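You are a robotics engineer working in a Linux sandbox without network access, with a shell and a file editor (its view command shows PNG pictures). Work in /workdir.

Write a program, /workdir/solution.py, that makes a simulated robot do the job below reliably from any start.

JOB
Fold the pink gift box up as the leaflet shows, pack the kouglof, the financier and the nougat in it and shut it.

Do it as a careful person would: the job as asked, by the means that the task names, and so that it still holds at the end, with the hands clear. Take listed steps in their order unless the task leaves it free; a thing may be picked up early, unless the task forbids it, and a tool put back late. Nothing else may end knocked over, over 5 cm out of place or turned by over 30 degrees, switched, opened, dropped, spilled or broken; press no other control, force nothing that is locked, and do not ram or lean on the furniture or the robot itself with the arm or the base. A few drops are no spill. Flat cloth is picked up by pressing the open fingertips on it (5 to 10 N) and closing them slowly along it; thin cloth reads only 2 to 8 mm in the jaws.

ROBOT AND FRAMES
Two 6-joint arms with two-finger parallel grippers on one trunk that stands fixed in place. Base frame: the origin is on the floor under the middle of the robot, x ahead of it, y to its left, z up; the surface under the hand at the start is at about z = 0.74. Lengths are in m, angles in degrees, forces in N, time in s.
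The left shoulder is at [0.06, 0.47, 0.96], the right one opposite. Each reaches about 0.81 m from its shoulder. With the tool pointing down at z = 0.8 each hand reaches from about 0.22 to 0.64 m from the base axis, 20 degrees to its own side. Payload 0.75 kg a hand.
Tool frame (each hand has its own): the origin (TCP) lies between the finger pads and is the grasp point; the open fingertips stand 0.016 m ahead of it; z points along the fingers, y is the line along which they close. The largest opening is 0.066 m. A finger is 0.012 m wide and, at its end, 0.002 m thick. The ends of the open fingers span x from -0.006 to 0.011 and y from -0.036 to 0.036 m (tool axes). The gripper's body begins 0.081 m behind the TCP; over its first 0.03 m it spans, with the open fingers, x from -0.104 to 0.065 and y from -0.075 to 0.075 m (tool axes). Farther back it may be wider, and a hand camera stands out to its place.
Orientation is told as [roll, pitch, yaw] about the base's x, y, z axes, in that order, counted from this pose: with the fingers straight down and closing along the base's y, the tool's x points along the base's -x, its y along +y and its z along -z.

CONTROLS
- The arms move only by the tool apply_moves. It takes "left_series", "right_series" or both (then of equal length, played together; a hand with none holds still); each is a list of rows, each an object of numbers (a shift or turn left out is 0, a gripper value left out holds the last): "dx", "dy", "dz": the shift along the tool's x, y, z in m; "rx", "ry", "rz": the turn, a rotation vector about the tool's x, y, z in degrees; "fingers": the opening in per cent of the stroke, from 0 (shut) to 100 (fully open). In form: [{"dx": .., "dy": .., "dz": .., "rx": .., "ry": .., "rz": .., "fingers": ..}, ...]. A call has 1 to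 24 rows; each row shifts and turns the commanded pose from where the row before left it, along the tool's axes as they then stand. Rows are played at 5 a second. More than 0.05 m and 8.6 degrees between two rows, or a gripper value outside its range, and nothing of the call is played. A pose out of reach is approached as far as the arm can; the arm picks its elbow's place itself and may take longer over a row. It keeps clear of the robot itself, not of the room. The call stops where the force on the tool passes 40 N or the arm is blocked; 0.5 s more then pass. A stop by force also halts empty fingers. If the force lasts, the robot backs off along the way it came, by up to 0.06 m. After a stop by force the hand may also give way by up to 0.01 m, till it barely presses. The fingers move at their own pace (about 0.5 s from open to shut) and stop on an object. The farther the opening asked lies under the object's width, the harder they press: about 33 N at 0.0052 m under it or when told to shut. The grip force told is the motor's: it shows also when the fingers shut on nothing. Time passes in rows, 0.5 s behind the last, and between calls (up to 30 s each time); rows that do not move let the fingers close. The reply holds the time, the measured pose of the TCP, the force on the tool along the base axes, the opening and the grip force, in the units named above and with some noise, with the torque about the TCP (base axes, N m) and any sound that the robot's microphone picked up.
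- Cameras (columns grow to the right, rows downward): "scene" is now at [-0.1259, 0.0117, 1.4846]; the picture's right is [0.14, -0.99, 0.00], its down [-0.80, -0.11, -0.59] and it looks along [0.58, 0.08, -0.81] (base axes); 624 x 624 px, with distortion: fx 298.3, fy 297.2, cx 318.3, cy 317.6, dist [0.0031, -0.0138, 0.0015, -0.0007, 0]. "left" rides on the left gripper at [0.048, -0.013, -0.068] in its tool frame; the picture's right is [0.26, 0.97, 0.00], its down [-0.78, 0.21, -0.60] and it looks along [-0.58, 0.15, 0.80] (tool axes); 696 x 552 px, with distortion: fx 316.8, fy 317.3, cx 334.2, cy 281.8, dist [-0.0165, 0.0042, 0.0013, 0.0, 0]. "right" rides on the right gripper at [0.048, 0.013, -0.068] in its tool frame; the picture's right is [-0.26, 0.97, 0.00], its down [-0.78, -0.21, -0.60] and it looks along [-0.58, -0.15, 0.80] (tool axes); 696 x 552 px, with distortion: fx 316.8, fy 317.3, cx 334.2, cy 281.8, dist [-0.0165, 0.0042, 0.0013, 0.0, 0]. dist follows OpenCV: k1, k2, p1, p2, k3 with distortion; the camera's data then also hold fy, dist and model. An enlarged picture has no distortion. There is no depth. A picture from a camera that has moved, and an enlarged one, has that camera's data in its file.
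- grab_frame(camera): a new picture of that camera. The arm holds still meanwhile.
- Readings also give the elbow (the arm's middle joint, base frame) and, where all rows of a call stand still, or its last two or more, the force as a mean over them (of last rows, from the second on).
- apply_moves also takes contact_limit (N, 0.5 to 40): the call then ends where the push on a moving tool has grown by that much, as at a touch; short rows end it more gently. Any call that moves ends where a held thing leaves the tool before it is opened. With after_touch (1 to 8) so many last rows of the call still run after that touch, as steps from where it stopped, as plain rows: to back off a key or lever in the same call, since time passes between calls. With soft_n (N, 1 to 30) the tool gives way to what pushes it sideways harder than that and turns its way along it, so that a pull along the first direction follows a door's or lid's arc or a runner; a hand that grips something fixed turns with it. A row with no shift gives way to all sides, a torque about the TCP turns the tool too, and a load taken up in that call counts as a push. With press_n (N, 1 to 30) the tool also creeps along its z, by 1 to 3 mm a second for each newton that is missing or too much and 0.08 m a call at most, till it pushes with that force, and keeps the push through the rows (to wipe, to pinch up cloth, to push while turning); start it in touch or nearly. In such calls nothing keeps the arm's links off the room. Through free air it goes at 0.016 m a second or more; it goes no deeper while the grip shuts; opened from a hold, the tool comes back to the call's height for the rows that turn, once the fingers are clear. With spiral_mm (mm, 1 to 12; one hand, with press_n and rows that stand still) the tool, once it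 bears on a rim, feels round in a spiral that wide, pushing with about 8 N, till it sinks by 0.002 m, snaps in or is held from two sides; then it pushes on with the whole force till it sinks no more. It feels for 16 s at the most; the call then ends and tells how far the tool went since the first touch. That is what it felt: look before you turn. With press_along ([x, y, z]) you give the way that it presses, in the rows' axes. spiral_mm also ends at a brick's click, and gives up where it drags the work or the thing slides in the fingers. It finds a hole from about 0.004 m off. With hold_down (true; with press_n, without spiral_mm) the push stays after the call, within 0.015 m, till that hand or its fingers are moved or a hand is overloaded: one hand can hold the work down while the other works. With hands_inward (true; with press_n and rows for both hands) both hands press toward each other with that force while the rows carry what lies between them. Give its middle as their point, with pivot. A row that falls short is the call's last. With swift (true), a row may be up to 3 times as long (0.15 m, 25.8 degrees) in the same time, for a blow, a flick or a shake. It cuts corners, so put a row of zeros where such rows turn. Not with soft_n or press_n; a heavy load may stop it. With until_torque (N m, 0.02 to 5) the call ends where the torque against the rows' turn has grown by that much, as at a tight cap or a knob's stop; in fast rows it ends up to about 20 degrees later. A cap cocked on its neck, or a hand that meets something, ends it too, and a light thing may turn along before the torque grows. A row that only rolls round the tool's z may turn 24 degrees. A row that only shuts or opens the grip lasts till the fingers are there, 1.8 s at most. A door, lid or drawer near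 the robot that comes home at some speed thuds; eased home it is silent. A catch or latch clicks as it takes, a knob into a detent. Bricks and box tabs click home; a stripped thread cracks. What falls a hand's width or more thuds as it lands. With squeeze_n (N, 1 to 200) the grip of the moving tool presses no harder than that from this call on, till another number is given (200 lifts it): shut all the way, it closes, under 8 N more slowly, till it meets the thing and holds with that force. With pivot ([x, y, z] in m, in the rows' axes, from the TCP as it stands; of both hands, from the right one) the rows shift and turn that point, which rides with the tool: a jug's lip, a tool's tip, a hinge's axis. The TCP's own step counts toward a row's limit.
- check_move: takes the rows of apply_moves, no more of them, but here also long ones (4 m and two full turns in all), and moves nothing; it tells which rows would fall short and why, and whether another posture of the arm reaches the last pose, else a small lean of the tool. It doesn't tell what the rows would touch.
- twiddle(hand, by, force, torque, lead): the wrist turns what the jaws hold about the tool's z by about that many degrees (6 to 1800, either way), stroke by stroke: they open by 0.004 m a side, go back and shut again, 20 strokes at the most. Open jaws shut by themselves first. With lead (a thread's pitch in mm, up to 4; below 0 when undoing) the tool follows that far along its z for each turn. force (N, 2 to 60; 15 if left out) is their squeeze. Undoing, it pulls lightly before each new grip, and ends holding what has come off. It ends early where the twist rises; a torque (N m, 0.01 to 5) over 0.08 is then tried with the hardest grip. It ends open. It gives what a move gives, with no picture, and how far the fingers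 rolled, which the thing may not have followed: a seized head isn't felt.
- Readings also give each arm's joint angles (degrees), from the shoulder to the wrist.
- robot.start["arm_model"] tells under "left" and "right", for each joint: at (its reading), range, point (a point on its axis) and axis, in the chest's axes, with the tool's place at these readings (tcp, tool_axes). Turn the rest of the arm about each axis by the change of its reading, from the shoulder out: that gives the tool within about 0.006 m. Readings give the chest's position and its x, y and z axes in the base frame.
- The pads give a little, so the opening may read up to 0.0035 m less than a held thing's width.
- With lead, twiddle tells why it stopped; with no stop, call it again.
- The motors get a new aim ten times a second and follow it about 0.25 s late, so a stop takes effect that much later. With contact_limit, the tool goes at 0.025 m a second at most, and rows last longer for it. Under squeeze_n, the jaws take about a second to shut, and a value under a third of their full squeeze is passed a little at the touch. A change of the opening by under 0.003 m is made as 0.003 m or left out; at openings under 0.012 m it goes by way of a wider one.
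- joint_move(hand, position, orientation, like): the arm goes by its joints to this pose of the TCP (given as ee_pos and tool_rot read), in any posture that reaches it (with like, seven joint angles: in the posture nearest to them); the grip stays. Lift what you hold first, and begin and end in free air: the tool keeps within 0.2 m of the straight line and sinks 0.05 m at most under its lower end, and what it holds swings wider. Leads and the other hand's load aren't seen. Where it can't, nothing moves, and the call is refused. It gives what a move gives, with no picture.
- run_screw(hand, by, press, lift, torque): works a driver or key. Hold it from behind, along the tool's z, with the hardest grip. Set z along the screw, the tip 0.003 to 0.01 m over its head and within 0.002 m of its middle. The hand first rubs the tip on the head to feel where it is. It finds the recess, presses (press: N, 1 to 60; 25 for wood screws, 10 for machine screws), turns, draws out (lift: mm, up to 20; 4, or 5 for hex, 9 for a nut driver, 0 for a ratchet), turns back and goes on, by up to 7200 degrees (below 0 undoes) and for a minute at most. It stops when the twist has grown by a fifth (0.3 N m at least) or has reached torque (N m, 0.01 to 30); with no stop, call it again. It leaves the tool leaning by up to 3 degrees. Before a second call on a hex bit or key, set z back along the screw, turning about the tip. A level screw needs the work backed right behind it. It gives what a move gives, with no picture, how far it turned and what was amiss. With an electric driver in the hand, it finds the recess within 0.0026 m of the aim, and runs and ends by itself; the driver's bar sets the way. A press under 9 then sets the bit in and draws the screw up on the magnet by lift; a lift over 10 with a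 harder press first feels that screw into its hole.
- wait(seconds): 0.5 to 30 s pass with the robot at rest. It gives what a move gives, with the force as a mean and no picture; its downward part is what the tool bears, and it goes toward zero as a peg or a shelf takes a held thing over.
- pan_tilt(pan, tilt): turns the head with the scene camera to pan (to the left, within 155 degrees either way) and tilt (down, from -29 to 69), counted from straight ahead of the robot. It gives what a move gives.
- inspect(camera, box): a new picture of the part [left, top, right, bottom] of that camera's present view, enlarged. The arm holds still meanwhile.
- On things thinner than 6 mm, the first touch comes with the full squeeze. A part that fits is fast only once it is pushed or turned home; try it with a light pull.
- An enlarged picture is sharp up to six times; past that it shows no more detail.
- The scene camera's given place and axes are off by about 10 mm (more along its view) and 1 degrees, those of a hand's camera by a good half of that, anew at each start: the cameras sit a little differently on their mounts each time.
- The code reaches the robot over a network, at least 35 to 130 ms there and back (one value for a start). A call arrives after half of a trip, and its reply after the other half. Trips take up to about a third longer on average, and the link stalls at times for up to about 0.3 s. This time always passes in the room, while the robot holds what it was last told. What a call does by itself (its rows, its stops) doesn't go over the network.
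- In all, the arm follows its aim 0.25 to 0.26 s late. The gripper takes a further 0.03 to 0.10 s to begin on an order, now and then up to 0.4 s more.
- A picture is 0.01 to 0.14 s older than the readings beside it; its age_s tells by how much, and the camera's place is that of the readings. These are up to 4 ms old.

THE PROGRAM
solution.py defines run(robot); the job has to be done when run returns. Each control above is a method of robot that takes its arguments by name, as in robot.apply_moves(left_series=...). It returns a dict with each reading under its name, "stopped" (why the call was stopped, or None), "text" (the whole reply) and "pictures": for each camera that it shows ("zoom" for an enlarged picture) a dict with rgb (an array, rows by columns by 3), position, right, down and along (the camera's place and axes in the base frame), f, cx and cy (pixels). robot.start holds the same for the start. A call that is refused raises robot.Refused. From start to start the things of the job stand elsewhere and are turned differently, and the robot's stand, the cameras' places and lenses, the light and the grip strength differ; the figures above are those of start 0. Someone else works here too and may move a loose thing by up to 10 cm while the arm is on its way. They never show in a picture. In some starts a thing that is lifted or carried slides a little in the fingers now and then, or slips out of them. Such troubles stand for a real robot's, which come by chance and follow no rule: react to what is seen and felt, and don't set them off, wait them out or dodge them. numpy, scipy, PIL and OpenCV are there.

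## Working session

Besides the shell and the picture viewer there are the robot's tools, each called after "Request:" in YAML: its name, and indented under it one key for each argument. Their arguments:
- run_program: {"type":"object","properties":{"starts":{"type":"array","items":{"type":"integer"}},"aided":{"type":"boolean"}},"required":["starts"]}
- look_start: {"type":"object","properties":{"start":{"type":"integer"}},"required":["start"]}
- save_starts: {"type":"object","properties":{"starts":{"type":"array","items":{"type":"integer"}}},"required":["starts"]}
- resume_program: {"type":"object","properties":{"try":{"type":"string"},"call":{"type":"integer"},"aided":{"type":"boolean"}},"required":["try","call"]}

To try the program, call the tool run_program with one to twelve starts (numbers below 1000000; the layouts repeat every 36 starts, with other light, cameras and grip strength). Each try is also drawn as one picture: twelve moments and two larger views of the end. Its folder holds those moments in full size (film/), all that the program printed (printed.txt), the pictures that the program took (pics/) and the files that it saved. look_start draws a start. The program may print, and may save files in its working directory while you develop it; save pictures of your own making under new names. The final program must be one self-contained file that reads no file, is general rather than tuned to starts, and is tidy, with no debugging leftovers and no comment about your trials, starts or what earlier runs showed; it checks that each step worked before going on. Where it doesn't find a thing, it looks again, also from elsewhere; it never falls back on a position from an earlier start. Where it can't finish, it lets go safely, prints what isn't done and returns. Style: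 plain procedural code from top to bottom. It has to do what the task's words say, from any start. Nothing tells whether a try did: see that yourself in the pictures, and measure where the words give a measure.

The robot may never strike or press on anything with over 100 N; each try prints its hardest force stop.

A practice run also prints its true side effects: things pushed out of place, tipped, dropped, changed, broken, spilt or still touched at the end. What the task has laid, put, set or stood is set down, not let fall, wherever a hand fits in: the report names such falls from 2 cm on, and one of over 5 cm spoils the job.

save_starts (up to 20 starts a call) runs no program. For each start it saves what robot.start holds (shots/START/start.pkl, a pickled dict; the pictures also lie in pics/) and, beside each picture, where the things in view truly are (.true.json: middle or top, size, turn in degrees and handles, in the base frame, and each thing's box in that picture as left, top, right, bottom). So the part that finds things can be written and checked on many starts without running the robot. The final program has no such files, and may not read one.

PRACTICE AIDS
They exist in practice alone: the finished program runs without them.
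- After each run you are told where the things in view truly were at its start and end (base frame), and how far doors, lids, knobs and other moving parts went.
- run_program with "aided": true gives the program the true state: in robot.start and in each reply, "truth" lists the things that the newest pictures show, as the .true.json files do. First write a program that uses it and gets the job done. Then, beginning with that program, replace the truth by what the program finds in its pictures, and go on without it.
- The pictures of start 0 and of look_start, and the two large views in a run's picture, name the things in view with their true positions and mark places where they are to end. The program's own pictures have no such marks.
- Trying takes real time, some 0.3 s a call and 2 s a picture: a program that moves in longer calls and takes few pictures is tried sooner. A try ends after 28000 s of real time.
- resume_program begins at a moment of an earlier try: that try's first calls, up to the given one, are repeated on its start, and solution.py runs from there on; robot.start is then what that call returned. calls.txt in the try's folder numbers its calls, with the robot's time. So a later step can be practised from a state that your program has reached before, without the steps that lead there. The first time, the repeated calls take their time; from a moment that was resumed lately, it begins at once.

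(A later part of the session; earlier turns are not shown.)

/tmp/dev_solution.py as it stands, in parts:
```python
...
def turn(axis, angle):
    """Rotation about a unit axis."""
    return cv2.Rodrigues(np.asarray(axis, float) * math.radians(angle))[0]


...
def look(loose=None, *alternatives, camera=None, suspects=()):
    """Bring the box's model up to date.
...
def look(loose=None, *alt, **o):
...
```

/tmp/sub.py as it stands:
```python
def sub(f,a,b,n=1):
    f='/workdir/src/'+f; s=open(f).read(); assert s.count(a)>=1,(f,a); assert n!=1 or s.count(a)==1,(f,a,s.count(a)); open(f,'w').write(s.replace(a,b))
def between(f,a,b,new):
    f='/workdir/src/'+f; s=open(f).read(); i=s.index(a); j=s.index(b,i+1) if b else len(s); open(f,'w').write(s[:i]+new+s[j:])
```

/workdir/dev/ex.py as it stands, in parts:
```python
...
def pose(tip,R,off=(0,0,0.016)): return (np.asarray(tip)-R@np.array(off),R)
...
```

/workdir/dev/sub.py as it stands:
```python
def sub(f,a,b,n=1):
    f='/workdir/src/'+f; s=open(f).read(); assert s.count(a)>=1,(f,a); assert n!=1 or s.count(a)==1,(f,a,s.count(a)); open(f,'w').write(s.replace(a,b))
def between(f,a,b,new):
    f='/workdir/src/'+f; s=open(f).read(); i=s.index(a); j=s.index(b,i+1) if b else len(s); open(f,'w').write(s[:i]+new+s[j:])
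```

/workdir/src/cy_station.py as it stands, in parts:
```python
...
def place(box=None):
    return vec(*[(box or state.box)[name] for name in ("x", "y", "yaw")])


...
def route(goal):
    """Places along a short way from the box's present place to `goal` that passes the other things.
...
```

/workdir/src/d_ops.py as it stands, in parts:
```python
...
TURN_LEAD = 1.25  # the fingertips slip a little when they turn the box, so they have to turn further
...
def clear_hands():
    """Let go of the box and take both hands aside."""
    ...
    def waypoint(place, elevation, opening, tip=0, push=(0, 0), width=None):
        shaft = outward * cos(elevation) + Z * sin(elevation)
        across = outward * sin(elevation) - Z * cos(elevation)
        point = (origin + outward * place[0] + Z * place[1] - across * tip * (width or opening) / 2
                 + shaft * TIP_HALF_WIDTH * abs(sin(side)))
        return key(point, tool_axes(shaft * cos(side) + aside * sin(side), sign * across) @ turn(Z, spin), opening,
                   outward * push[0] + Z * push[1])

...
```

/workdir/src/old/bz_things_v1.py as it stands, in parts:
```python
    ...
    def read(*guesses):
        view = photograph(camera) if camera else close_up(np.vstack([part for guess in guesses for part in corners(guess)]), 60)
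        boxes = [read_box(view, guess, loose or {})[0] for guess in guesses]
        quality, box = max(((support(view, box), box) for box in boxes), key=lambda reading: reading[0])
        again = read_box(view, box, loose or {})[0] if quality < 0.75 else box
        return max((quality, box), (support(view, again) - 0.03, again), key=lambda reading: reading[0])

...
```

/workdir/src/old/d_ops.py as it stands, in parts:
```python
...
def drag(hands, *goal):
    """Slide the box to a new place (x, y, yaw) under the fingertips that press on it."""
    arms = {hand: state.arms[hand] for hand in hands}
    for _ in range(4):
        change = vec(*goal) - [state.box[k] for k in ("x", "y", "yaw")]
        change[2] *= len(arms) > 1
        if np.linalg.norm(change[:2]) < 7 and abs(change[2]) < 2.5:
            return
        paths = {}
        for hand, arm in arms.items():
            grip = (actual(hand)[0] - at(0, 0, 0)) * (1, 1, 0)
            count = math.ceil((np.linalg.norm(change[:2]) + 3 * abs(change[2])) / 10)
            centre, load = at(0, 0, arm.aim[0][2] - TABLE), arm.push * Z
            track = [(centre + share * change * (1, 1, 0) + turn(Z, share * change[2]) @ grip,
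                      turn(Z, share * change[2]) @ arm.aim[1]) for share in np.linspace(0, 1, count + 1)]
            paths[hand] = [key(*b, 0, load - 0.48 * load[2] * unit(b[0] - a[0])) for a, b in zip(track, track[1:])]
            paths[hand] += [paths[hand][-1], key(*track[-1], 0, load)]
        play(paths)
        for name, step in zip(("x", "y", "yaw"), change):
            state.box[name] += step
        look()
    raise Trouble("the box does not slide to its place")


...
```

```bash
cd /workdir/src; cat d_ops.py; cat cz_room.py
```

```text
# ---------------------------------------------------------------- touching the box

TIP_HALF_WIDTH = 6.25
TURN_LEAD = 1.25  # the fingertips slip a little when they turn the box, so they have to turn further


def stance(azimuth, tilt, camera):
    """Tool axes in the box frame: the shaft leans by `tilt` toward `azimuth`, and the camera is toward the azimuth `camera`."""
    shaft = along(*direction(azimuth, tilt))
    return tool_axes(shaft, np.cross(-shaft, along(*direction(camera, 90))))


def backed(goal, length=0, height=0):
    """The waypoint drawn back along the tool and lifted."""
    return key(goal.pose[0] - goal.pose[1][:, 2] * length + Z * height, goal.pose[1], goal.opening)


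def arrive(hand, goal, length=0, height=90):
    """Go to a waypoint at the box; unless the box is held, see first that it is still in its place."""
    travel(hand, backed(goal, length, height))
    if not state.holds:
        before = place()
        look()
        if spread_of(place() - before) > 10:
            raise Trouble("the box has been moved")
    move(hand, goal, step=20)
    settle(hand)


def lean(hand, newtons):
    """Make the fingertips press down with this force; it is built up from below, since easing off misleads the reading."""
    arm, drop, push = state.arms[hand], 0, 0.6 * newtons
    for _ in range(8):
        move(hand, key(arm.aim[0] - Z * drop, arm.aim[1], None, -Z * push), step=4)
        missing = newtons - (force(hand)[2] - arm.idle)
        if missing < 0.1 * newtons:
            return
        more = np.clip(newtons - 2 - push, 0, 0.6 * missing)
        drop, push = 2.5 if missing > 0.85 * newtons else (0.6 * missing - more) / 4.5, push + more
    if missing > 0.5 * newtons:
        raise Trouble("the %s hand finds no hold" % hand)


def insist(hand, limit=12):
    """Push harder until the hand, held back by the card, has come to its waypoint."""
    arm = state.arms[hand]
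    (point, axes), push, extra = arm.aim, arm.push, 0
    for _ in range(3):
        short = (point - actual(hand)[0]) @ unit(push)
        if short < 1 or extra == limit:
            return
        extra = min(limit, extra + 1.2 * short)
        move(hand, key(point + extra * unit(push), axes, None, push), step=4)


def touching(point, axes):
    """The waypoint at which the shut fingertips just touch a point from above."""
    return key(point + Z * TIP_HALF_WIDTH * abs(axes[2, 0]), axes, 0)


def press(hand, touch, newtons):
    """Set the shut fingertips down and lean on them; the jaws must not slant by much over 40 degrees, or a tip digs in."""
    arrive(hand, backed(touch, 0, 8), 70, 10)
    state.arms[hand].idle = force(hand)[2]
    state.holds[hand] = None
    move(hand, touch, step=4)
    lean(hand, newtons)
    state.arms[hand].held_at = actual(hand)[0]


def clear_hands():
    """Let go of the box and take both hands aside."""
    for hand in list(state.holds):
        move(hand, backed(here(hand), 0, 14), step=7)
        del state.holds[hand]
        move(hand, backed(here(hand), 65, 15))
    for hand in sorted(HANDS, key=lambda hand: -state.arms[hand].aim[0][2]):
        if distance(state.arms[hand].aim, park_key(hand).pose, 10, 10) > 1:
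            travel(hand, park_key(hand))


def holding(hand, spot):
    """Whether a hand has been set on this spot of the box and still presses there."""
    arm = state.arms[hand]
    return (state.holds.get(hand) == spot and force(hand)[2] - arm.idle > 12
            and np.linalg.norm(actual(hand)[0] - arm.held_at) < 5)


def hold(hand, u, v, newtons, *stances, ignore=()):
    """Press the box on the table at a point of its floor, so that the other hand can work."""
    if holding(hand, (u, v)):
        return
    clear_hands()
    look()

    def plan(*how):
        touch = touching(at(u, v, CARD), stance(*how))
        return [key(*backed(touch, 0, 3).pose, 0, -Z * newtons), backed(touch, 70, 18)]

    press(hand, touching(at(u, v, CARD), stance(*easiest(hand, plan, *stances, ignore=ignore))), newtons)
    state.holds[hand] = u, v
    look()


def drag(way, follow):
    """Slide the box along a way under the fingertips that press on it; each hand makes its share `follow` of the turn."""
    way = np.concatenate([np.linspace(a, b, 2 + int(spread_of(b - a) / 11))[1:] for a, b in zip(way, way[1:])])
    led, paths = place() + (way - place()) * (1, 1, TURN_LEAD), {}
    for hand in state.holds:
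        arm = state.arms[hand]
        track = carried(key((*actual(hand)[0][:2], arm.aim[0][2]), arm.aim[1], 0), led, -arm.push[2], follow[hand] / TURN_LEAD)
        paths[hand] = track + [track[-1], key(*track[-1].pose, 0, arm.push * Z)]
    play(paths)
    state.box.update(zip(("x", "y", "yaw"), way[-1]))
    look()


def slide(goal, grips):
    """Slide the box to a new place; `grips` gives, for each hand that is to press on it, the points (u, v) to choose from."""
    clear_hands()
    look()
    way, follow = route(goal), {}
    for hand, points in grips.items():
        def touch(point, azimuth, tilt, camera):
            return touching(at(*point, CARD), stance(azimuth if hand == "right" else 180 - azimuth, tilt, camera))

        def plan(share, *how):
            return [backed(touch(*how), 70, 18)] + carried(backed(touch(*how), 0, 3), way[::3], 22, share)

        on_table = [point for point in points if at(*point, 0)[0] > state.front_edge] or points[-1:]
        stances = ((30, 40, 20), (-90, 90)) if hand == "right" else ((15, 25, 5), (-90, 90, 180, 225, 135))
        follow[hand], *how = easiest(hand, plan, (1, 0.3), on_table, (-20, 10, -45, 35), *stances, way=way[::3])
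        press(hand, touch(*how), 22)
    look()
    for leg in np.array_split(way[1:], min(6, 1 + int(abs(goal[2] - way[0, 2]) / 14))):
        drag(np.r_[[place()], leg], follow)
    if len(grips) > 1 and spread_of(goal - place()) > 22:
        drag(np.array([place(), goal]), follow)
    clear_hands()
    look()


def crease_frame(name, offset, camera, side=0, spin=0):
    """A function that gives waypoints in a plane across the crease between the floor and a wall.

    It takes a point (outward, up) from the crease, the elevation of the hand's shaft
    over the outward direction, and which tip is there: -1 inner, 1 outer, 0 both.
    The shaft leans out of that plane by `side`, toward the side where the camera is.
    """
    panel = PANELS[name]
    outward, aside = along(*panel.outward), along(*direction(camera, 90))
    origin = at(*(panel.hinge[:2] + np.abs(panel.outward[1::-1]) * offset), CARD / 2)
    sign = np.sign(tool_axes(Z, outward)[:, 0] @ aside)

    def waypoint(place, elevation, opening, tip=0, push=(0, 0), width=None):
        shaft = outward * cos(elevation) + Z * sin(elevation)
        across = outward * sin(elevation) - Z * cos(elevation)
        point = (origin + outward * place[0] + Z * place[1] - across * tip * (width or opening) / 2
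                 + shaft * TIP_HALF_WIDTH * abs(sin(side)))
        return key(point, tool_axes(shaft * cos(side) + aside * sin(side), sign * across) @ turn(Z, spin), opening,
                   outward * push[0] + Z * push[1])

    return waypoint


def polar(radius, angle):
    return radius * vec(cos(angle), sin(angle))


def steps(start, end, size):
    return np.linspace(start, end, math.ceil(abs(end - start) / size) + 1)[1:]


def chain_point(*links):
    """The end of a chain of panels, each given by its length and its angle to the one before."""
    return sum(polar(length, angle) for (length, _), angle in zip(links, np.cumsum([a for _, a in links])))


def rest(seconds):
    call("wait", seconds=seconds)


# ---------------------------------------------------------------- room for the hands

HAND_BLOCKS = np.array([((-34, -75, -116), (27, 75, -97)), ((-108, -21, -151), (-34, 21, -112)),
                        ((28, -23, -100), (66, 23, -60)), ((-35, -35, -250), (35, 35, -116)),
                        ((-25, -30, -97), (22, 30, -60))], float)
HAND_POINTS = np.concatenate([list(itertools.product(*[np.linspace(a, b, 2 + int((b - a) / 22)) for a, b in zip(*block)]))
                              for block in HAND_BLOCKS] + [[(0, 0, -depth) for depth in range(20, 60, 10)]])
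PLATFORM = vec(170, 833)  # the front and the top of the robot's stand


def panel_points(number, panel, spacing=9):
    outline = panel.outline[:, :2].astype(np.float32)
    grid = itertools.product(*[np.arange(low + 4, high, spacing) for low, high in zip(outline.min(0), outline.max(0))])
    inside = [(u, v, CARD / 2) for u, v in grid if cv2.pointPolygonTest(outline, (float(u), float(v)), False) > 0]
    return np.array(inside + list(BORDER_POINT[BORDER_PANEL == number]))


PANEL_POINTS = {name: panel_points(number, panel) for number, (name, panel) in enumerate(PANELS.items())}


def box_points(folds=None, ignore=()):
    placed = placements({**state.box, **(folds or {})})
    return np.concatenate([PANEL_POINTS[name] @ axes.T + shift for name, (axes, shift) in placed.items()
                           if name not in ignore])


def hand_points(pose):
    return pose[0] + HAND_POINTS @ pose[1].T


def distance_to_hand(waypoint, points, tips=0):
    """How near the points come to the hand, leaving out the fingers' last `tips` mm."""
    local = (points - waypoint.pose[0]) @ waypoint.pose[1]
    local = local[np.sum((local + 120 * Z) ** 2, axis=1) < 170 ** 2]
    depth, opening = -local[:, 2], OPEN if waypoint.opening is None else waypoint.opening
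    taper = np.clip(depth, 0, 71)
    fingers = np.column_stack([np.abs(local[:, 0] + taper / 20) - TIP_HALF_WIDTH - 0.31 * taper,
                               np.abs(np.abs(local[:, 1]) - opening / 2 - 1 - taper / 5) - 1 - taper / 5,
                               np.maximum(tips - depth, depth - 97)])
    outside = np.concatenate([np.maximum(HAND_BLOCKS[:4, :1] - local, local - HAND_BLOCKS[:4, 1:]), [fingers]])
    return np.min(np.linalg.norm(np.maximum(outside, 0), axis=2) + np.minimum(outside.max(2), 0), initial=40)


def distance_to_cake(waypoint, points):
    """How near the points come to a cake in the fingers."""
    if not state.carrying:
        return np.inf
    apart = points - waypoint.pose[0]
    return np.maximum(np.hypot(*apart.T[:2]) - 34, np.abs(apart[:, 2] - 7) - 12).min()


def margins(hand, waypoint, cloud, tips, apart=True):
    """What is left to the joints' limits and to all that the hand might hit; 15 is ample."""
    q = np.nan_to_num(inverse(hand, waypoint.pose) - state.arms[hand].offset, nan=-200)
    body = hand_points(waypoint.pose)
    commanded = hand_points(forward(hand, q + state.arms[hand].offset + deflection(hand, q, waypoint.push))) if waypoint.push.any() else body
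    other = hand_points(state.arms["left" if hand == "right" else "right"].aim)
    joints = np.minimum(q - JOINT_LOW, JOINT_HIGH - q) * (1, 2, 1, 1, 1, 1)
    joints[2] = min(joints[2], (UPPER_ARM + FOREARM) * (1 - cos((q[2] - ELBOW_SET) / 2)))
    room = np.r_[joints,
                 np.maximum(commanded[:, 0] - PLATFORM[0], commanded[:, 2] - PLATFORM[1]).min() - 12,
                 body[:, 2].min() - TABLE - 5,
                 distance_to_hand(waypoint, state.obstacles, tips) - 6]
    return np.r_[room, distance_to_hand(waypoint, other) - 12 if apart else 40,
                 min(distance_to_hand(waypoint, cloud, tips) * 1.2, distance_to_cake(waypoint, cloud))]


def strain(hand, waypoints, cloud, tips=22, moved=()):
    """Zero for waypoints with ample room; it grows as they come near a limit or a thing.

    If the box goes along with the last waypoints, `moved` holds its points for each of them.
    """
    clouds = [cloud] * (len(waypoints) - len(moved)) + list(moved)
    least = np.min([margins(hand, waypoint, points, tips, points is cloud) for waypoint, points in zip(waypoints, clouds)], axis=0)
    jumps = np.diff([inverse(hand, waypoint.pose) for waypoint in waypoints], axis=0)
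    return (np.sum(np.maximum(15 - least, 0) ** 2)
            + 1000 * (np.any(least[:6] < (0, 0, 0, 40, 6, 0)) or np.any(np.abs(jumps) > 140)))


def easiest(hand, plan, *choices, ignore=(), folds=None, way=()):
    """The choices for which plan(*choices) gives the waypoints with the most room; earlier ones are preferred.

    If the box goes along with the last waypoints, `way` holds its place for each of them.
    """
    cloud, moved = box_points(folds, ignore), [box_points(dict(zip(("x", "y", "yaw"), stop)), ignore) for stop in way]
    options, best = list(itertools.product(*choices)), (np.inf, None)
    for rank, option in enumerate(options):
        toll = 8 * rank / len(options) + 40 * ((hand, plan.__qualname__, option) in state.bad_choices)
        if toll < best[0]:
            best = min(best, (toll + strain(hand, plan(*option), cloud, moved=moved), option))
    state.choices.append((hand, plan.__qualname__, best[1]))
    return best[1]


def travel(hand, goal):
    """Go to a waypoint through free air, over or around whatever is in the way."""
    anchor(hand)
    state.arms[hand].sag = np.zeros(6)
    start, cloud, routes = here(hand), box_points(), []
    for rise, toward, bow in ((0, 0, 0), (0, 40, 0), (0, 0, 60), (0, 0, 120), (40, 0, 0), (40, 0, 100), (50, 50, 0),
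                              (100, 0, 0), (100, 100, 0), (150, 60, 0), (170, 170, 0), (230, 0, 0)):
        top = max(start.pose[0][2], goal.pose[0][2]) + rise
        way = [key(k.pose[0] + Z * (top - k.pose[0][2]) * (rise > 0) + vec(-0.3, 0.4 * HANDS[hand], 0) * toward
                   * (k.pose[0][0] > 300), k.pose[1], goal.opening) for k in (start, goal)]
        if bow:
            point, axes = forward(hand, np.nan_to_num(inverse(hand, way[0].pose) + inverse(hand, way[1].pose)) / 2)
            way.insert(1, key((point[0] - bow, point[1], top), axes, goal.opening))
        if all(reachable(hand, k.pose) for k in (*way, goal)):
            rows = [row for a, b in zip([start] + way, way + [goal]) for row in joint_rows(hand, a, b)] or [goal]
            routes.append((strain(hand, rows, cloud, 0) + 2 * len(rows), len(routes), rows))
    if not routes:
        raise Trouble("the %s arm does not reach %s" % (hand, np.round(goal.pose[0])))
    play({hand: min(routes)[2]})
```

```bash
cd /workdir/src; cat cy_station.py; cat dry.py; cat e_fold.py | sed -n 1,140p
```

```text
# ---------------------------------------------------------------- room for the box

def place(box=None):
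    return vec(*[(box or state.box)[name] for name in ("x", "y", "yaw")])


def spread_of(change):
    """How far a change of place moves the box's ends."""
    return np.hypot(*change[:2]) + 2.5 * abs(change[2])


def laid_out(places, points):
    """Where points of the box frame lie for each place of the box; all points are complex numbers."""
    places = np.asarray(places)
    return points * np.exp(1j * np.radians(places[:, 2:])) + places @ [[1], [1j], [0]]


def overreach(places, point, reach):
    """For each place, by how much a point of the box lies beyond `reach` from the right shoulder."""
    return np.maximum(abs(laid_out(places, point)[:, 0] - shoulder("right") @ (1, 1j, 0)) - reach, 0)


def clearances(places):
    """For each place, how far the low parts of the box would be from the other things."""
    points = border({**state.box, "x": 0, "y": 0, "yaw": 0}, 2000 * Z)[0][::2]
    moved = laid_out(places, points[points[:, 2] < TABLE + 28] @ (1, 1j, 0))
    things = np.r_[state.fixtures, state.dish]
    ground = cKDTree(things[things[:, 2] < TABLE + 10, :2])
    return np.minimum(ground.query(np.dstack([moved.real, moved.imag]), distance_upper_bound=30)[0].min(1), 30)


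def station(wish, weights, brink=65, reach=np.inf):
    """The place (x, y, yaw) nearest to the wished one at which the box lies clear of the other things.

    Its middle keeps `brink` behind where the blank first lay, since the table may end there, and its
    right back corner keeps within `reach` of the right shoulder.  Places where a step has failed are avoided.
    """
    changes = np.array(list(itertools.product(range(-50, 61, 10), range(-80, 221, 10), range(-15, 16, 5))))
    places = wish + changes
    costs = (np.linalg.norm(changes * weights, axis=1) + 30 * np.maximum(16 - clearances(places), 0)
             + 5 * np.maximum(min(wish[0], state.front_edge + brink) - places[:, 0], 0)
             + 6 * overreach(places, 135 + 90j, reach))
    for failed in state.bad_places:
        costs += 150 * (spread_of((places - failed).T) < 45)
    return places[np.argmin(costs)]


def route(goal):
    """Places along a short way from the box's present place to `goal` that passes the other things.

    The box's right end stays where the right hand can follow it.
    """
    start, routes = place(), []
    least = min(14, clearances([start])[0])
    for dx, dy, share in itertools.product((0, -25, 25, -50, 50), (0, -25, 25, -50, 50, 90), (0.5, 0.1, 0.9)):
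        via = start + (goal - start) * (0.5, 0.5, share) + (dx, dy, 0)
        way = np.r_[np.linspace(start, via, 7), np.linspace(via, goal, 7)[1:]]
        room = clearances(way)
        cost = (np.hypot(dx, dy) + 20 * abs(share - 0.5) + np.sum(15 * np.maximum(least - room, 0) + 1.5 * np.maximum(25 - room, 0))
                + 2 * np.sum(overreach(way, 150, 670)) + np.sum(np.maximum(315 - laid_out(way, 150).real, 0)))
        routes.append((cost, len(routes), way))
    return min(routes)[2]


def carried(waypoint, way, newtons=0, follow=1):
    """The waypoints of a hand that moves with the box along a way, pressing it on the table with some force.

    The hand makes the share `follow` of the box's turn.
    """
    start, track = place(), [waypoint]
    for stop in way:
        point = vec(*stop[:2], 0) + turn(Z, stop[2] - start[2]) @ (waypoint.pose[0] - (*start[:2], 0))
        onward = point - track[-1].pose[0]
        track.append(key(point, turn(Z, follow * (stop[2] - start[2])) @ waypoint.pose[1], waypoint.opening,
                         newtons * (0.48 * onward / (np.linalg.norm(onward) + 1e-3) - Z)))
    return track[1:]
# kinematic dry run of ../solution.py over layouts.  usage: dry.py "starts"
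import sys,os,json,glob
os.chdir('/tmp'); exec(open('/workdir/solution.py').read())
def layout(s):
    T={}
    if s>=100:
        x,y,w=SYN[s-100]; a=vec(cos(w+90),sin(w+90))*.08; SLATE[s]=(435,670) if s%2 else (485,620)
        return {'pink gift box':dict(centre=(.33+.03*(s%3),.28),yaw=-100+12*(s%4)),'financier':dict(centre=(x/1e3,y/1e3),yaw=w),'kouglof':dict(centre=vec(x,y)/1e3+a,yaw=w),'nougat':dict(centre=vec(x,y)/1e3-a,yaw=w)}
    for f in glob.glob('/workdir/shots/%d/pics/*.true.json'%s):
        for t in json.load(open(f))['things']: T[t['name']]=t
    return T
SLATE={0:(435,670),1:(485,470),2:(435,450),3:(485,620),4:(435,520),5:(535,520),6:(435,490),7:(385,520),8:(535,550),9:(435,620),10:(385,520),11:(485,620),12:(435,520),13:(535,670),14:(435,570),15:(435,620),16:(485,670),17:(385,520),18:(435,670),19:(435,670)}
SYN=[(400,-140,0),(350,-70,90),(430,-110,45),(430,-110,135),(340,-150,20),(340,-130,140),(480,-70,70),(560,-120,100),(330,-300,30),(560,-260,150)]
def fplay(paths,**o):
    for h,rows in paths.items():
        for r in rows:
            if not reachable(h,r.pose): raise Trouble('%s unreachable %s in %s q %s'%(h,np.round(r.pose[0]),D.stack,np.round(inverse(h,r.pose))))
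        a=state.arms[h]; a.aim,a.push,a.opening=r.pose,r.push,r.opening
        if D.stack and _inspect.stack(0)[2].function=='move':
            m=np.min([margins(h,k,np.zeros((1,3)),22,False) for k in rows[::2]],axis=0); bad=' '.join('%s %.0f'%(n,v) for n,v in zip(MN,m) if v<1 and n!='table')
            if bad: say('    move',h[0],_inspect.stack(0)[3].function,bad)
_play=fplay; nop=lambda *a,**k:None
actual=lambda h:state.arms[h].aim; force=lambda h:-state.arms[h].push; anchor=settle=insist=look=_rest=nop; D.dry=True
gap=lambda h:{'pack':50}.get(D.stack[-1] if D.stack else '',3)
def lean(h,n): move(h,key(state.arms[h].aim[0],state.arms[h].aim[1],None,Z*(2-n)))
def level(h,w,edge,reach,shove): arrive(h,w((edge+5,8),86,OPEN,1)); return 87,0
_tu=tip_up
def tip_up(*a):
    global gap
    g=gap; gap=lambda h:60
    try:_tu(*a)
    finally: gap=g
_look=look
_ch=click_home
def click_home(h): _ch(h); state.clicks+=1
def look_at_lid(): clear_hands(); state.box.update(lid=88,flap=90)
def begin(r): state.arms={h:SimpleNamespace(offset=np.zeros(6),aim=park_key(h).pose,opening=OPEN,push=np.zeros(3),idle=0,held_at=0) for h in HANDS}; state.holds={}; state.carrying=False; state.reading={}; state.clicks=0; state.station=state.wish=None; state.locked=set(); state.bad_places=[]; state.choices=[]; state.bad_choices=[]; state.robot=SimpleNamespace(Refused=KeyError)
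def calibrate(h):
    if h=='left': b=T['pink gift box']; state.box=flat_box(b['centre'][0]*1000,b['centre'][1]*1000,b['yaw'])
    survey_poses(h,8)
def survey_table():
    f=T['financier']; c=vec(*f['centre'][:2],0)*1000+Z*745; sx,sy=SLATE[S]
    state.dish=np.r_[filled(c,118,270,f['yaw']),filled(c+20*Z,64,216,f['yaw'])]; state.leaflet=sx+190
    state.fixtures=np.r_[filled(vec(sx,sy-52,745),310,84,0),[(state.leaflet+.2*z,y,TABLE+z) for y in range(sy-680,sy-200,15) for z in range(0,281,20)]]; state.obstacles=np.r_[state.fixtures,state.dish]
def find_cake(n):
    return state.cakes.setdefault(n,SimpleNamespace(foot=vec(*T[n]['centre'][:2],0)*1000+Z*DISH_TOP,yaw=T[n]['yaw']))
def hover_over(n):
    a,b=plan_cake(n); c=box_points(); note('right','take tilt %.0f'%np.degrees(np.arccos(-a.pose[1][2,2])),[a],c,12,5); note('right','give',[b],c,12,3); travel('right',backed(a,0,50)); return a,b
print=lambda *a:say('PRINT',*a)
for S in eval(sys.argv[1]):
    T=layout(S)
    if 'slate platter' in T: SLATE[S]=tuple(int(round(x*1000)) for x in T['slate platter']['centre'][:2])
    D.lines=[]; D.stack=[]; t0=time.time(); run(SimpleNamespace(Refused=KeyError)); out=[]; op=''
    for l in D.lines:
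        l=' '.join(l.split()[1:]); w=l.split()[0]
        if w in('slide','carry'): out.append(w[0]+l[l.index('['):].replace('.','').replace(' ',',')); op=w
        elif w in('plan','move') or w=='PRINT' and 'END' not in l:
            x='%s:%s'%(op,l.replace('plan ','') if os.environ.get('V') or w!='plan' else l.split()[1]+('T' if 'travel' in l else '')+l.split('|')[1])
            if x not in out: out.append(x)
        elif w not in('pressed','grip','==','PRINT'): op=l.replace('left','l').replace('right','r').replace(' ','.')
    _print(S,*out,'(%.0fs)'%(time.time()-t0),sep=' ; ',flush=True)


# ---------------------------------------------------------------- folding

LID_PARTS = ("lid", "flap", "left wing", "right wing")


def level(hand, w, edge, reach, shove):
    """Press both open fingertips down, the outer one on the table; return the elevation and depth at which both bear."""
    def outer_share():
        axis = np.cross(w((1, 0), 90, 0).pose[0] - w((0, 0), 90, 0).pose[0], Z)
        return 1000 * np.array(state.reading[hand + "_moment"]) @ axis / (OPEN / 2)

    arrive(hand, w((edge + 5, 8), 86, OPEN, 1))
    idle, depth = outer_share(), -2
    move(hand, w((edge + 5, 0.5), 86, OPEN, 1), w((edge + 5, 0.5), 86, OPEN, 1, (0, -2)),
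         *[w((reach, 0.5), 86, OPEN, 1, (-shove, -n)) for n in (3, 6, 9, 12, 14, 16, 18)], step=3)
    for elevation in np.arange(86, 91, 0.5):
        move(hand, w((reach, -1.5 - depth), elevation, OPEN, 1, (-shove, -20)), step=3)
        if outer_share() - idle < -0.4 * force(hand)[2] < -6:
            break
        depth += np.clip((23 - force(hand)[2]) / 4, 0, 2) - (force(hand)[2] > 32)
    return elevation, depth


def tip_up(hand, name, frame, edge, top=130):
    """Pinch a flat panel between its edge and the card behind its crease, and tip it so that its edge stays off the table.

    If the other hand holds the box, the outer finger is first drawn against the edge, which gives it a deeper bite.
    """
    w = crease_frame(*frame)
    reach, shove = (edge - 2, 4) if state.holds else (edge + 5, 0)
    heel, span = reach - OPEN, edge - reach + OPEN
    elevation, depth = level(hand, w, edge, reach, shove)
    move(hand, *[w((heel, 1.5 - depth), elevation, 49, -1, (-shove, -21), span)] * 4, step=2, squeeze_n=18)
    for elevation in np.arange(94, top + 1, 4):
        move(hand, w((heel, 2 - depth), elevation, 47, -1, (-shove, -21 - shove / 2), span - 2), angle=3)
        if gap(hand) < 48.5:
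            break
        if elevation in (98, top):
            rest(4)
        depth += np.clip((24 - force(hand)[2]) / 8, -1, 1)
    held = gap(hand)
    move(hand, w((heel, 2), elevation, held, -1), w((heel, 9), elevation, OPEN, -1, width=held), squeeze_n=200)
    move(hand, w((heel, 30), elevation, OPEN, -1), w((heel, 50), 90, OPEN, -1))
    state.box[name] = 20
    look({name: (0, 36)})


def lift_lid():
    """Hook the flap's edge, pinch the lid and swing it up, which sets the back wall well off the table."""
    w, flap = crease_frame("back", 0, 180), state.box["flap"]
    edge = chain_point((157.5, 0), (51.8, flap))

    def hooked(share):
        elevation = 78 - 25 * share
        tip = chain_point((57.8, 28 * share), (99.7, 20 * share), (51.8, flap + 6 * share))
        return w(tip - polar(edge[1] + 8 * share, elevation), elevation, OPEN, 1, (-2, 0.5))

    def pinched(back, lid, opening, newtons=0, reach=83, tip=0):
        point = chain_point((57.8, back), (reach, lid)) + polar(1.5 * tip, back + lid - 90)
        return w(point, back + lid, opening, tip, polar(newtons, back + lid + 90))

    arrive("left", w((edge[0] + 10, 4), 78, OPEN, 1), 0, 45)
    move("left", w((edge[0] + 8, 0), 78, OPEN, 1), w((edge[0] - 4, 0), 78, OPEN, 1, (-2, 0)), step=4)
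    move("left", *[hooked(share) for share in steps(0, 1, 0.05)])
    move("left", pinched(28, 20, OPEN, 2, 113, 1), pinched(28, 20, OPEN, 2, 83, 1), step=8)
    move("left", pinched(28, 20, 3, 0, 83, 1), *[pinched(28, 20, 0)] * 3)
    if gap("left") < 0.8:
        raise Trouble("the lid is not between the fingers")
    move("left", *[pinched(back, lid, 0, newtons, 97) for back, lid, newtons in ((60, 14, 3), (80, 12, 4), (100, 10, 5))],
         step=12, angle=5)
    rest(4)
    move("left", pinched(75, 5, 0, 1, 97), pinched(50, 4, 0, 0, 97), step=20)
    move("left", pinched(50, 4, 50, 0, 97), w(polar(228, 52), 62, 50))
    state.box.update(back=48, lid=5)
    look({"back": (0, 75), "lid": (-15, 30), "flap": (0, 36)})


def overfold_back():
    """Reach in behind the lid, down to the back wall, and push that wall over."""
    w, back = crease_frame("back", 0, 180), max(state.box["back"], 46)
    entry = min(48, state.box["back"] + 0.7 * state.box["lid"] - 4)

    def behind(radius, angle, elevation, newtons=0, frame=w):
        return frame(polar(radius, angle) + polar(3.5, angle - 90), elevation, 45, -1, polar(newtons, angle + 90))

    def plan(offset, elevation):
        aside = crease_frame("back", offset, 180)
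        return [behind(228, entry + 4, elevation + 2, 0, aside), behind(226, entry, elevation, 0, aside),
                behind(192, entry, elevation - 2, 0, aside), behind(165, 62, 60, 1), behind(135, 74, 56, 2)]

    keys = plan(*easiest("left", plan, (0, -30), (64, 70, 76), ignore=LID_PARTS))
    travel("left", keys[0])
    move("left", *keys[1:], behind(110, 78, 52, 2), w(polar(57.8, back) + (9, 28), 52, 40, -1), step=20)
    move("left", w(polar(57.8, back) + (5, 5), 52, 40, -1), behind(47, back + 10, 54, 3), step=6)
    move("left", *[behind(46, a, np.interp(a, (60, 95, 147), (55, 58, 63)), np.interp(a, (60, 95, 147), (4, 5, 12)))
                   for a in steps(back + 10, 147, 5)], step=5)
    insist("left")
    rest(11)
    move("left", behind(50, 120, 60, 3), behind(50, 95, 58), behind(55, 75, 55), step=10)
    move("left", backed(here("left"), 130))
    clear_hands()
    state.box.update({"back": 86, "lid": -24, "flap": 14, "left back ear": -21, "right back ear": -21})
    look({"back": (30, 100), "lid": (-45, 15), "flap": (-10, 36), "left back ear": (-45, 0), "right back ear": (-45, 0)})


def fold_front():
    """Hook the front wall's edge with the outer finger and fold the wall over."""
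    start = state.box["front"]

    def plan(offset, side):
        w = crease_frame("front", offset, 0, side)

        def hooked(angle):
            depth = np.interp(angle, (20, 50), (start, 15))
            tip = polar(57.3, angle) - polar(depth, 78) if angle < 78 else polar(57.3 - depth, angle)
            return w(tip + polar(1.5, angle - 90), np.interp(angle, (90, 145), (78, 66)),
                     np.interp(angle, (50, 90), (OPEN, 40)), 1,
                     polar(np.interp(angle, (20, 45, 90, 147), (3, 4, 6, 9)), max(angle, 55) + 90))

        entry = [w((66, 5), 78, OPEN, 1), w((64, 0), 78, OPEN, 1, (0, -1)), w((52, 0), 78, OPEN, 1, (-2, 0))]
        return (entry if start < 40 else [hooked(start - 20)] * 3) + [hooked(angle) for angle in steps(start, 147, 4)]

    keys = plan(*easiest("left", lambda *how: plan(*how)[::4], (55, 45, 35), (-8, 0, -16, 8, -24), ignore=["front"]))
    arrive("left", keys[0], 0, 70)
    move("left", *keys[1:3], step=3)
    move("left", *keys[3:], step=5)
    insist("left")
    rest(11)
    move("left", *[key(*k.pose, k.opening) for k in keys[-2:-18:-3]])
    move("left", backed(here("left"), 40))
    state.box.update({"front": 87, "left front ear": -14, "right front ear": -14})
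    look({"front": (0, 100), "left front ear": (-24, 3), "right front ear": (-24, 3)}, {"left front ear": 0, "right front ear": 0})


def fold_ear(hand, wall):
    """Poke an ear round into the box with the shut fingertips."""
    name, out, front = hand + " " + wall + " ear", -HANDS[hand], 1 if wall == "front" else -1
    start = state.box[name]
```

```bash
cd /workdir/src; cat /tmp/sl.py; python3 /tmp/sl.py 099 | head -80; cat g_job.py
```

```text
import sys,glob,pickle,re,numpy as np
for d in sorted(sum([glob.glob('/workdir/runs/%s_*'%p) for p in sys.argv[1:]],[])):
    L=[re.sub(' +',' ',l.strip()) for l in open(d+'/trace.txt') if 'MARK' not in l]
    V=[]
    for f in sorted(glob.glob(d+'/log0[0-4].pkl')):
        for v in pickle.load(open(f,'rb'))[1]:
            for t in v[5]:
                if t['name']=='pink gift box' and v[1]=='scene': V.append((v[0],t['centre'][0]*1000,t['centre'][1]*1000,t['yaw']))
    for i,l in enumerate(L):
        if l.split()[1]!='slide': continue
        g=[float(x) for x in re.findall(r'-?\d+\.',l)]; P=[]
        for m in L[i+1:]:
            w=m.split()[1]
            if w=='pressed': P.append(m)
            elif w not in('look','plan'): break
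        P=[p for p in P if ' l[' in p and ' r[' in p]
        if not P: continue
        n=int(P[0].split()[0]); u=re.findall(r'[lr]\[(-?\d+) (-?\d+)',P[0]); S=[v for v in V if n<v[0]<n+8]
        print(d.split('_')[-1][5:],*['%s,%s'%x for x in u],'|',*['(%.0f %.0f %.0f)'%(v[1]-g[0],v[2]-g[1],v[3]-g[2]) for v in S])
12 -61,59 151,-0 | (-26 -160 -15) (11 -9 2)
12 -28,-4 149,-2 | (-69 22 51) (4 -1 10) (12 -3 4)
13 -59,59 149,1 | (23 -16 9) (13 -5 1)
13 -27,-4 135,-20 | (-61 40 47) (4 2 8) (9 -2 4)
14 -58,61 150,1 | (36 -42 -35) (5 6 -5) (-2 3 -1)
14 -30,-4 148,-1 | (-81 43 46) (-9 2 9) (-2 -1 5)
15 -31,-6 87,-20 | (-71 2 46) (4 8 21) (4 8 21) (4 8 21)
15 -140,-1 152,-2 | (5 4 18) (6 0 2)
17 -61,60 123,76 | (4 -18 -55) (0 8 -11)
17 -59,60 150,1 | (1 5 -11) (-1 0 -2)
18 -60,61 150,2 | (43 44 -52) (2 16 -10) (-2 6 -2)
18 -30,-5 151,-1 | (-73 -11 43) (-5 -3 14) (1 -3 10)
18 -140,-2 150,0 | (14 -6 7) (-3 1 1)
19 -61,60 149,-1 | (-5 25 -38) (13 8 -9) (5 5 -2)
19 -31,-6 149,0 | (-94 -23 46) (-9 0 15) (-9 0 15) (-9 0 15)
19 -140,1 150,-2 | (17 -12 6) (2 -3 2)
8 -60,61 151,0 | (67 -59 -29) (2 2 -4)
8 -88,0 152,1 | (-70 45 41) (-17 -3 5) (-8 -1 0)
9 -58,62 150,2 | (0 -15 -29) (-2 5 -7) (-2 3 -2)
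9 -32,-6 149,-2 | (-80 9 45) (-13 3 11) (-13 3 11) (-13 3 11)


# ---------------------------------------------------------------- the job

def back_out(hand):
    """Let go of whatever the fingers pinch, and draw the hand back by the first way that is free."""
    start = here(hand)
    start.opening = state.arms[hand].opening = max(start.opening, min(OPEN, gap(hand) + 10) if gap(hand) > 0.8 else 0)
    for length, height in ((70, 15), (30, 60), (50, 0)):
        with contextlib.suppress(Trouble):
            move(hand, *[here(hand)] * 2)
            return move(hand, backed(here(hand), length, height), step=10, squeeze_n=200)


def withdraw():
    """After a mishap: put back a cake that is still held, and take both hands out of the way."""
    with contextlib.suppress(Trouble):
        if state.carrying:
            set_down(state.carrying.origin)
    state.carrying = None
    for _ in range(3):
        for hand in HANDS:
            if hand not in state.holds and state.arms[hand].aim[0][2] < TABLE + 230:
                back_out(hand)
        with contextlib.suppress(Trouble):
            return clear_hands()
        state.holds.clear()


def keep_place():
    """Bring the box to the place chosen for the present work, unless it is there or its lid is down."""
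    for _ in range(3):
        walled = state.box["front"] > 60
        if state.station is None or state.box["lid"] > 35 or spread_of(state.station - place()) < (20 if walled else 33):
            return
        if walled:
            carry(state.station)
        elif state.box["back"] > 15:
            slide(state.station, {"right": [(150, 0), (135, -20), (85, -20)], "left": [(-140, 0), (-85, 0), (-30, -5)]})
        else:
            slide(state.station, {"right": [(150, 0), (125, 75), (85, -20), (70, 130)], "left": [(-60, 60), (-85, 0), (-60, 130)]})


def work_at(wish, weights=(2, 1, 12), brink=65, reach=695):
    """Choose the box's place for the next steps, as near to a wished one as there is room."""
    state.wish = vec(max(wish[0], min(state.front_edge + brink, 400)), *wish[1:]), weights, brink, reach
    state.bad_places, state.bad_choices = [], []
    state.station = station(*state.wish)


def achieve(what, done, step, hinges=None, tries=4, recheck=None):
    """Repeat a step until its result shows, with other stances and at last at another place.

    `hinges` gives the ranges of those that a mishap may leave anywhere.
    """
    for left in range(tries, 0, -1):
        if done():
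            return
        if left == 2 and state.wish:
            state.bad_places.append(place())
            state.station = station(*state.wish)
        try:
            state.choices = []
            keep_place()
            step()
            if done():
                return
            clear_hands()
        except (Trouble, state.robot.Refused) as trouble:
            print("While %s: %s." % (what, trouble))
            state.bad_choices += state.choices[-1:]
            withdraw()
        look(hinges, suspects=HINGES)
        if recheck:
            recheck()
    if not done():
        raise Trouble(what + " did not work")


def bent(name, angle):
    return lambda: state.box[name] > angle


def get_ready():
    """Calibrate both hands and survey the table."""
    calibrate("left")
    survey_table()
    state.front_edge = min(c[:, 0].min() for c in corners(state.box))
    if np.hypot(*(at(150, 0, 0) - shoulder("right"))[:2]) > 660 or at(150, 0, 0)[0] < 240:
        goal = station(vec(310, 180, state.box["yaw"]), (1, 1, 50))
        achieve("drawing the blank nearer", lambda: np.hypot(*(goal - place())[:2]) < 30, lambda: slide(goal, {"left": [(0, 35)]}))
    calibrate("right")


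def raise_back():
    def hold_floor():
        hold("right", 85, -20, 25, (-30, -40), (43,), (-90,))

    def tip_flap():
        hold_floor()
        tip_up("left", "flap", ("back", -20, 180), 209.3)

    def lift():
        achieve("tipping the flap up", bent("flap", 11), tip_flap, {"flap": (0, 36)}, 6)
        hold_floor()
        lift_lid()

    def overfold():
        hold_floor()
        overfold_back()

    work_at((np.clip(state.leaflet - 295, 275, 310), 205, -62), (2, 1, 15), 0, np.inf)
    hinges = {"back": (0, 100), "lid": (-45, 90), "flap": (-25, 36)}
    achieve("lifting the lid", bent("back", 28), lift, hinges)
    achieve("folding the back wall", bent("back", 76), overfold, hinges)


def raise_front():
    def hold_floor():
        hold("right", 135, 5, 27, (-15, 0, -30), (30, 36, 41), (-90,))

    def fold():
        hold_floor()
        fold_front()

    work_at((380, 160, -107), (4, 1, 9))
    for name, frame, *how in (("right inner", ("right outer", -28, -90, 16), 120.8),
                              ("left inner", ("left outer", -28, -90, 16), 120.8),
                              ("front", ("front", -95, 180, 16), 57.3, 126)):
        achieve("tipping the %s wall up" % name, bent(name, 11), lambda: tip_up("left", name, frame, *how), {name: (0, 36)}, 6)
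    achieve("folding the front wall", bent("front", 76), fold, {"front": (0, 100)})


def raise_strip(hand):
    """Turn both ears of one side in and bend that side's strip up."""
    def held(step, *how):
        if hand == "right":
            # The fingers stand right behind the front wall, which would else give way before its ear does.
            hold("left", -30, -36, 25, (180,), (8, 14, 20), (0,), ignore=["front"])
        else:
            hold("right", 30, 0, 25, (0, -45, -90), (8, 14, 20, 26), (180, 0, -90, 90))
        step(hand, *how)

    for wall in ("front", "back"):
        name = "%s %s ear" % (hand, wall)
        achieve("folding the " + name, bent(name, 66), lambda: held(fold_ear, wall), {name: (-30, 105)})
    achieve("raising the %s side" % hand, bent(hand + " outer", 22), lambda: held(raise_side),
            {hand + " outer": (0, 60), hand + " inner": (0, 70)})


def hold_beside(hand):
    """Hold the box so that this hand can work at its side wall."""
    if hand == "right":
        hold("left", -65, -10, 22, (-135, -90, 180), (14, 8, 20), (0, 45, 90, -45))
    else:
        hold("right", 50, -5, 22, (0, -25, -45), (8, 14, 20), (90, 180, -90))


def lock_side(hand):
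    """Roll a side wall over the ears until its tab clicks into the floor."""
    def lock():
        if not closed():
            if hand == "right" and state.box["back"] < 84:
                side = "right" if state.box["right inner"] < 55 else "left"
                hold_beside(side)
                square_back(side)
            if state.box[hand + " top"] < 30:
                raise_strip(hand)
            hold_beside(hand)
            crease_top(hand)
            if state.box[hand + " outer"] < 25:
                return
        hold_beside(hand)
        roll_over(hand)
        if closed():
            click_home(hand)

    clicks, closed = state.clicks, bent(hand + " outer", 80)
    achieve("locking the %s wall" % hand, lambda: state.clicks > clicks and closed(), lock,
            {hand + " outer": (0, 92), hand + " top": (0, 100), hand + " inner": (0, 120)}, 6)
    angles = {hand + " outer": 89.5, hand + " top": 87, hand + " inner": 92, hand + " front ear": 89.5, hand + " back ear": 89.5}
    if state.locked:
        angles.update(front=89.6, back=89.6)
    state.box.update(angles)
    state.locked.update(angles)


def fold_wing(hand):
    def fold():
        if hand == "right":
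            hold("left", -20, -8, 22, (-135, 180, -90), (8, 14, 0), (180, 90, 0, -90))
        else:
            hold_beside(hand)
        if state.box[hand + " wing"] < 25:
            bend_wing(hand)
        pinch_wing(hand)

    achieve("folding the %s wing" % hand, bent(hand + " wing", 84), fold, {hand + " wing": (0, 125)})


def pack_cakes():
    def packed():
        clear_hands()
        return all([inside_box(find_cake(name).foot) for name in CAKES])

    def pack_the_rest():
        for name in CAKES:
            if not inside_box(state.cakes[name].foot):
                pack(name)

    state.cakes, obstacles, state.obstacles = {}, state.obstacles, state.fixtures
    achieve("packing the cakes", packed, pack_the_rest, tries=6)
    state.obstacles = obstacles


def shut_box():
    def tucked():
        return state.box["lid"] > 68

    def tuck():
        hold_wall()
        achieve("bending the flap", lambda: state.box["flap"] > 36 or state.box["lid"] > 20, lambda: (hold_wall(), bend_flap("left")), hinges)
        hold_wall()
        shut_lid()

    hinges = {"lid": (-50, 93), "flap": (0, 100)}
    for _ in range(3):
        achieve("tucking the flap in", tucked, tuck, hinges, recheck=look_at_lid)
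        press_lid()
        if state.box["lid"] > 82:
            return
    raise Trouble("the lid does not stay shut")


def run(robot):
    try:
        begin(robot)
        get_ready()
        raise_back()
        raise_front()
        work_at((365, 140, -93))
        raise_strip("right")
        work_at((330, 110, -81))
        lock_side("right")
        work_at((330, 110, -97))
        raise_strip("left")
        lock_side("left")
        fold_wing("left")
        fold_wing("right")
        work_at((315, 50, -42), (3, 1.5, 1.5), 35, np.inf)
        pack_cakes()
        work_at((335, 110, -85))
        shut_box()
    except (Trouble, robot.Refused) as trouble:
        print("The job is not done: %s." % trouble)
        withdraw()
```

```bash
cd /workdir/src; cat > /tmp/e1.py <<'EOF'
exec(open('/tmp/sub.py').read())
sub('d_ops.py','''TURN_LEAD = 1.25  # the fingertips slip a little when they turn the box, so they have to turn further
''','')
sub('d_ops.py','''    led, paths = place() + (way - place()) * (1, 1, TURN_LEAD), {}
''','''    paths = {}
''')
sub('d_ops.py','''led, -arm.push[2], follow[hand] / TURN_LEAD)''','''way, -arm.push[2], follow[hand])''')
sub('cy_station.py','''    The hand makes the share `follow` of the box's turn.
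    """
    start, track = place(), [waypoint]
''','''    The hand makes the share `follow` of the box's turn.  Fingertips that only press slip a little, so they go further round.
    """
    start, track, lead = place(), [waypoint], 1.25 if newtons else 1
''')
sub('cy_station.py','''turn(Z, stop[2] - start[2]) @ (waypoint.pose[0]''','''turn(Z, lead * (stop[2] - start[2])) @ (waypoint.pose[0]''')
EOF
python3 /tmp/e1.py; grep -n "carried(" *.py; cat mk.sh; cat dry20.sh; ./mk.sh "D.trace=set(); LAST=99"; (python3 dry.py "(7,17)" > /tmp/d1.txt &  python3 dry.py "(18,13)" > /tmp/d2.txt; wait); cat /tmp/d1.txt /tmp/d2.txt
```

```text
cy_station.py:67:def carried(waypoint, way, newtons=0, follow=1):
d_ops.py:112:        track = carried(key((*actual(hand)[0][:2], arm.aim[0][2]), arm.aim[1], 0), way, -arm.push[2], follow[hand])
d_ops.py:129:            return [backed(touch(*how), 70, 18)] + carried(backed(touch(*how), 0, 3), way[::3], 22, share)
f_pack.py:23:        return [backed(pinch, 0, 55)] + carried(pinch, way[::2])
#!/bin/bash
# mk.sh [-f] | [-r RUNDIR MARK] [python statements]
cd /workdir/src
P="a_base.py b_see.py bz_things.py c_cal.py cy_station.py cz_room.py d_ops.py e_fold.py f_pack.py g_job.py"
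if [ "$1" = "-f" ]; then cat $P > ../solution.py; python3 -m py_compile ../solution.py; exit; fi
R="RESUME = None"
if [ "$1" = "-r" ]; then d=$(ls -d /workdir/runs/$2* | head -1); R="RESUME = '$(cat $d/mark_$3.txt)'"; grep "MARK $3 " $d/trace.txt; shift 3; fi
{ cat $P; echo; echo "SOURCE_RUN = '''$(sed -n '/^def run(robot)/,/except (Trouble/p' g_job.py | sed '1,2d;$d')'''"; cat dbg.py; echo "$R"; echo "$@"; } > ../solution.py
python3 -m py_compile ../solution.py
#!/bin/bash
cd /workdir/src; export OMP_NUM_THREADS=1 OPENBLAS_NUM_THREADS=1
(python3 dry.py "range(0,20,2)" > /tmp/d0.txt &  python3 dry.py "range(1,20,2)" > /tmp/d1.txt; wait); sort -n /tmp/d0.txt /tmp/d1.txt | sed 's/ c\[[^;]*;//g' | cut -c1-${1:-300}
7 ; s[,290,180,-112] ; s[280,195,-62] ; slide:r q2 4 plat -6 ; slide:move r lean plat -1 ; s[,380,160,-107] ; slide:l plat -3 ; slide:move l lean plat -1 ; c[365,140,-93] ; c[330,110,-81] ; c[330,110,-97] ; c[315,50,-42] ; c[335,110,-85] ; (28s)
17 ; s[,290,180,-117] ; s[280,195,-62] ; slide:r plat -11 ; slide:move r arrive plat -2 ; slide:move r press plat -3 ; slide:move r lean plat -6 ; s[,380,160,-107] ; slide:l plat -3 ; slide:move l lean plat -1 ; c[365,140,-93] ; c[330,110,-81] ; c[330,110,-97] ; c[315,50,-42] ; c[335,110,-85] ; (28s)
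18 ; s[310,225,-62] ; s[,380,240,-107] ; slide:r plat 3 ; c[365,240,-93] ; c[330,160,-81] ; crease_top.r:r things 0 ; crease_top.r:move r arrive things 0 ; c[330,120,-97] ; c[315,100,-27] ; pack.financier:r box 2 ; pack.kouglof:r box 2 ; c[335,130,-85] ; (28s)
13 ; s[310,230,-52] ; s[300,235,-62] ; s[,380,200,-107] ; c[345,180,-98] ; c[353,150,-81] ; c[343,120,-97] ; c[315,100,-42] ; pack.financier:r plat 0 ; pack.financier:move r set_down plat 0 ; c[343,130,-85] ; (26s)
```

```bash
cd /workdir/src; cat > /tmp/e1.py <<'EOF'
exec(open('/tmp/sub.py').read())
sub('d_ops.py','''    """Slide the box to a new place; `grips` gives, for each hand that is to press on it, the points (u, v) to choose from."""
    clear_hands()
    look()
    way, follow = route(goal), {}
''','''    """Slide the box to a new place, or part of the way if the turn is too wide for the arms.

    `grips` gives, for each hand that is to press on the box, the points (u, v) to choose from.
    """
    clear_hands()
    look()
    way, follow = route(goal), {}
    if abs(goal[2] - way[0, 2]) > 48:
        goal = way[abs(way[:, 2] - way[0, 2]) < 33][-1]
        way = route(goal)
''')
sub('g_job.py','''    for _ in range(3):
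        walled =''','''    for _ in range(4):
        walled =''')
EOF
python3 /tmp/e1.py; ./mk.sh "D.trace=set(); LAST=99"; ./dry20.sh 400
```

```text
0 ; s[310,205,-62] ; s[310,205,-62] ; s[,380,200,-107] ; crease_top.r:r things 4 ; pack.financier:r box 3 ; (28s)
1 ; s[310,145,-62] ; s[,380,130,-107] ; (25s)
2 ; s[310,125,-62] ; s[,380,110,-107] ; (29s)
3 ; s[310,205,-62] ; slide:r plat 3 ; s[,380,210,-107] ; crease_top.r:r things 5 ; pack.financier:r box 2 ; (30s)
4 ; s[310,195,-62] ; s[,380,160,-107] ; (29s)
5 ; s[310,195,-62] ; s[,380,160,-107] ; (29s)
6 ; s[310,165,-62] ; s[,380,150,-107] ; (26s)
7 ; s[,290,180,-112] ; s[280,195,-62] ; s[280,195,-62] ; s[,380,160,-107] ; slide:l plat -3 ; slide:move l lean plat -1 ; (29s)
8 ; s[310,205,-62] ; s[,380,160,-107] ; (24s)
9 ; s[310,190,-94] ; s[310,205,-62] ; s[,380,190,-107] ; pack.financier:r box 2 ; (27s)
10 ; s[280,195,-62] ; slide:r q2 4 ; s[,380,160,-107] ; slide:l plat -3 ; slide:move l lean plat -1 ; (25s)
11 ; s[310,205,-62] ; s[,380,160,-107] ; pack.kouglof:r q6 2 ; pack.kouglof:move r set_down q6 1 ; (24s)
12 ; s[310,195,-62] ; s[,380,160,-107] ; (25s)
13 ; s[310,230,-52] ; s[300,235,-62] ; s[,380,200,-107] ; pack.financier:r plat 0 ; pack.financier:move r set_down plat 0 ; (24s)
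14 ; s[310,205,-62] ; s[,380,160,-107] ; (24s)
15 ; s[310,210,-62] ; s[,380,210,-107] ; crease_top.r:r things 1 ; crease_top.r:move r arrive things 1 ; pack.financier:r box 2 ; pack.nougat:r box -1 ; (24s)
16 ; s[310,250,-92] ; s[310,215,-62] ; s[,380,240,-107] ; slide:r plat 2 ; fold_ear.r.front:move r fold_ear things -0 ; crease_top.r:r things 4 ; pack.financier:r box 2 ; pack.kouglof:r box 2 ; pack.nougat:r box -1 ; (25s)
17 ; s[,290,180,-117] ; s[280,195,-62] ; s[280,195,-62] ; s[,380,160,-107] ; slide:l plat -3 ; slide:move l lean plat -1 ; (25s)
18 ; s[310,225,-62] ; s[310,225,-62] ; s[,380,240,-107] ; slide:r plat 3 ; crease_top.r:r things 0 ; crease_top.r:move r arrive things 0 ; pack.financier:r box 2 ; pack.kouglof:r box 2 ; (26s)
19 ; s[310,225,-62] ; slide:r q2 3 ; s[,380,260,-107] ; slide:r plat -1 ; crease_top.r:r things 1 ; crease_top.r:move r arrive things 1 ; carry:r q6 2 ; pack.financier:r box 2 ; pack.kouglof:r box 2 ; pack.nougat:r box -1 ; (25s)
```

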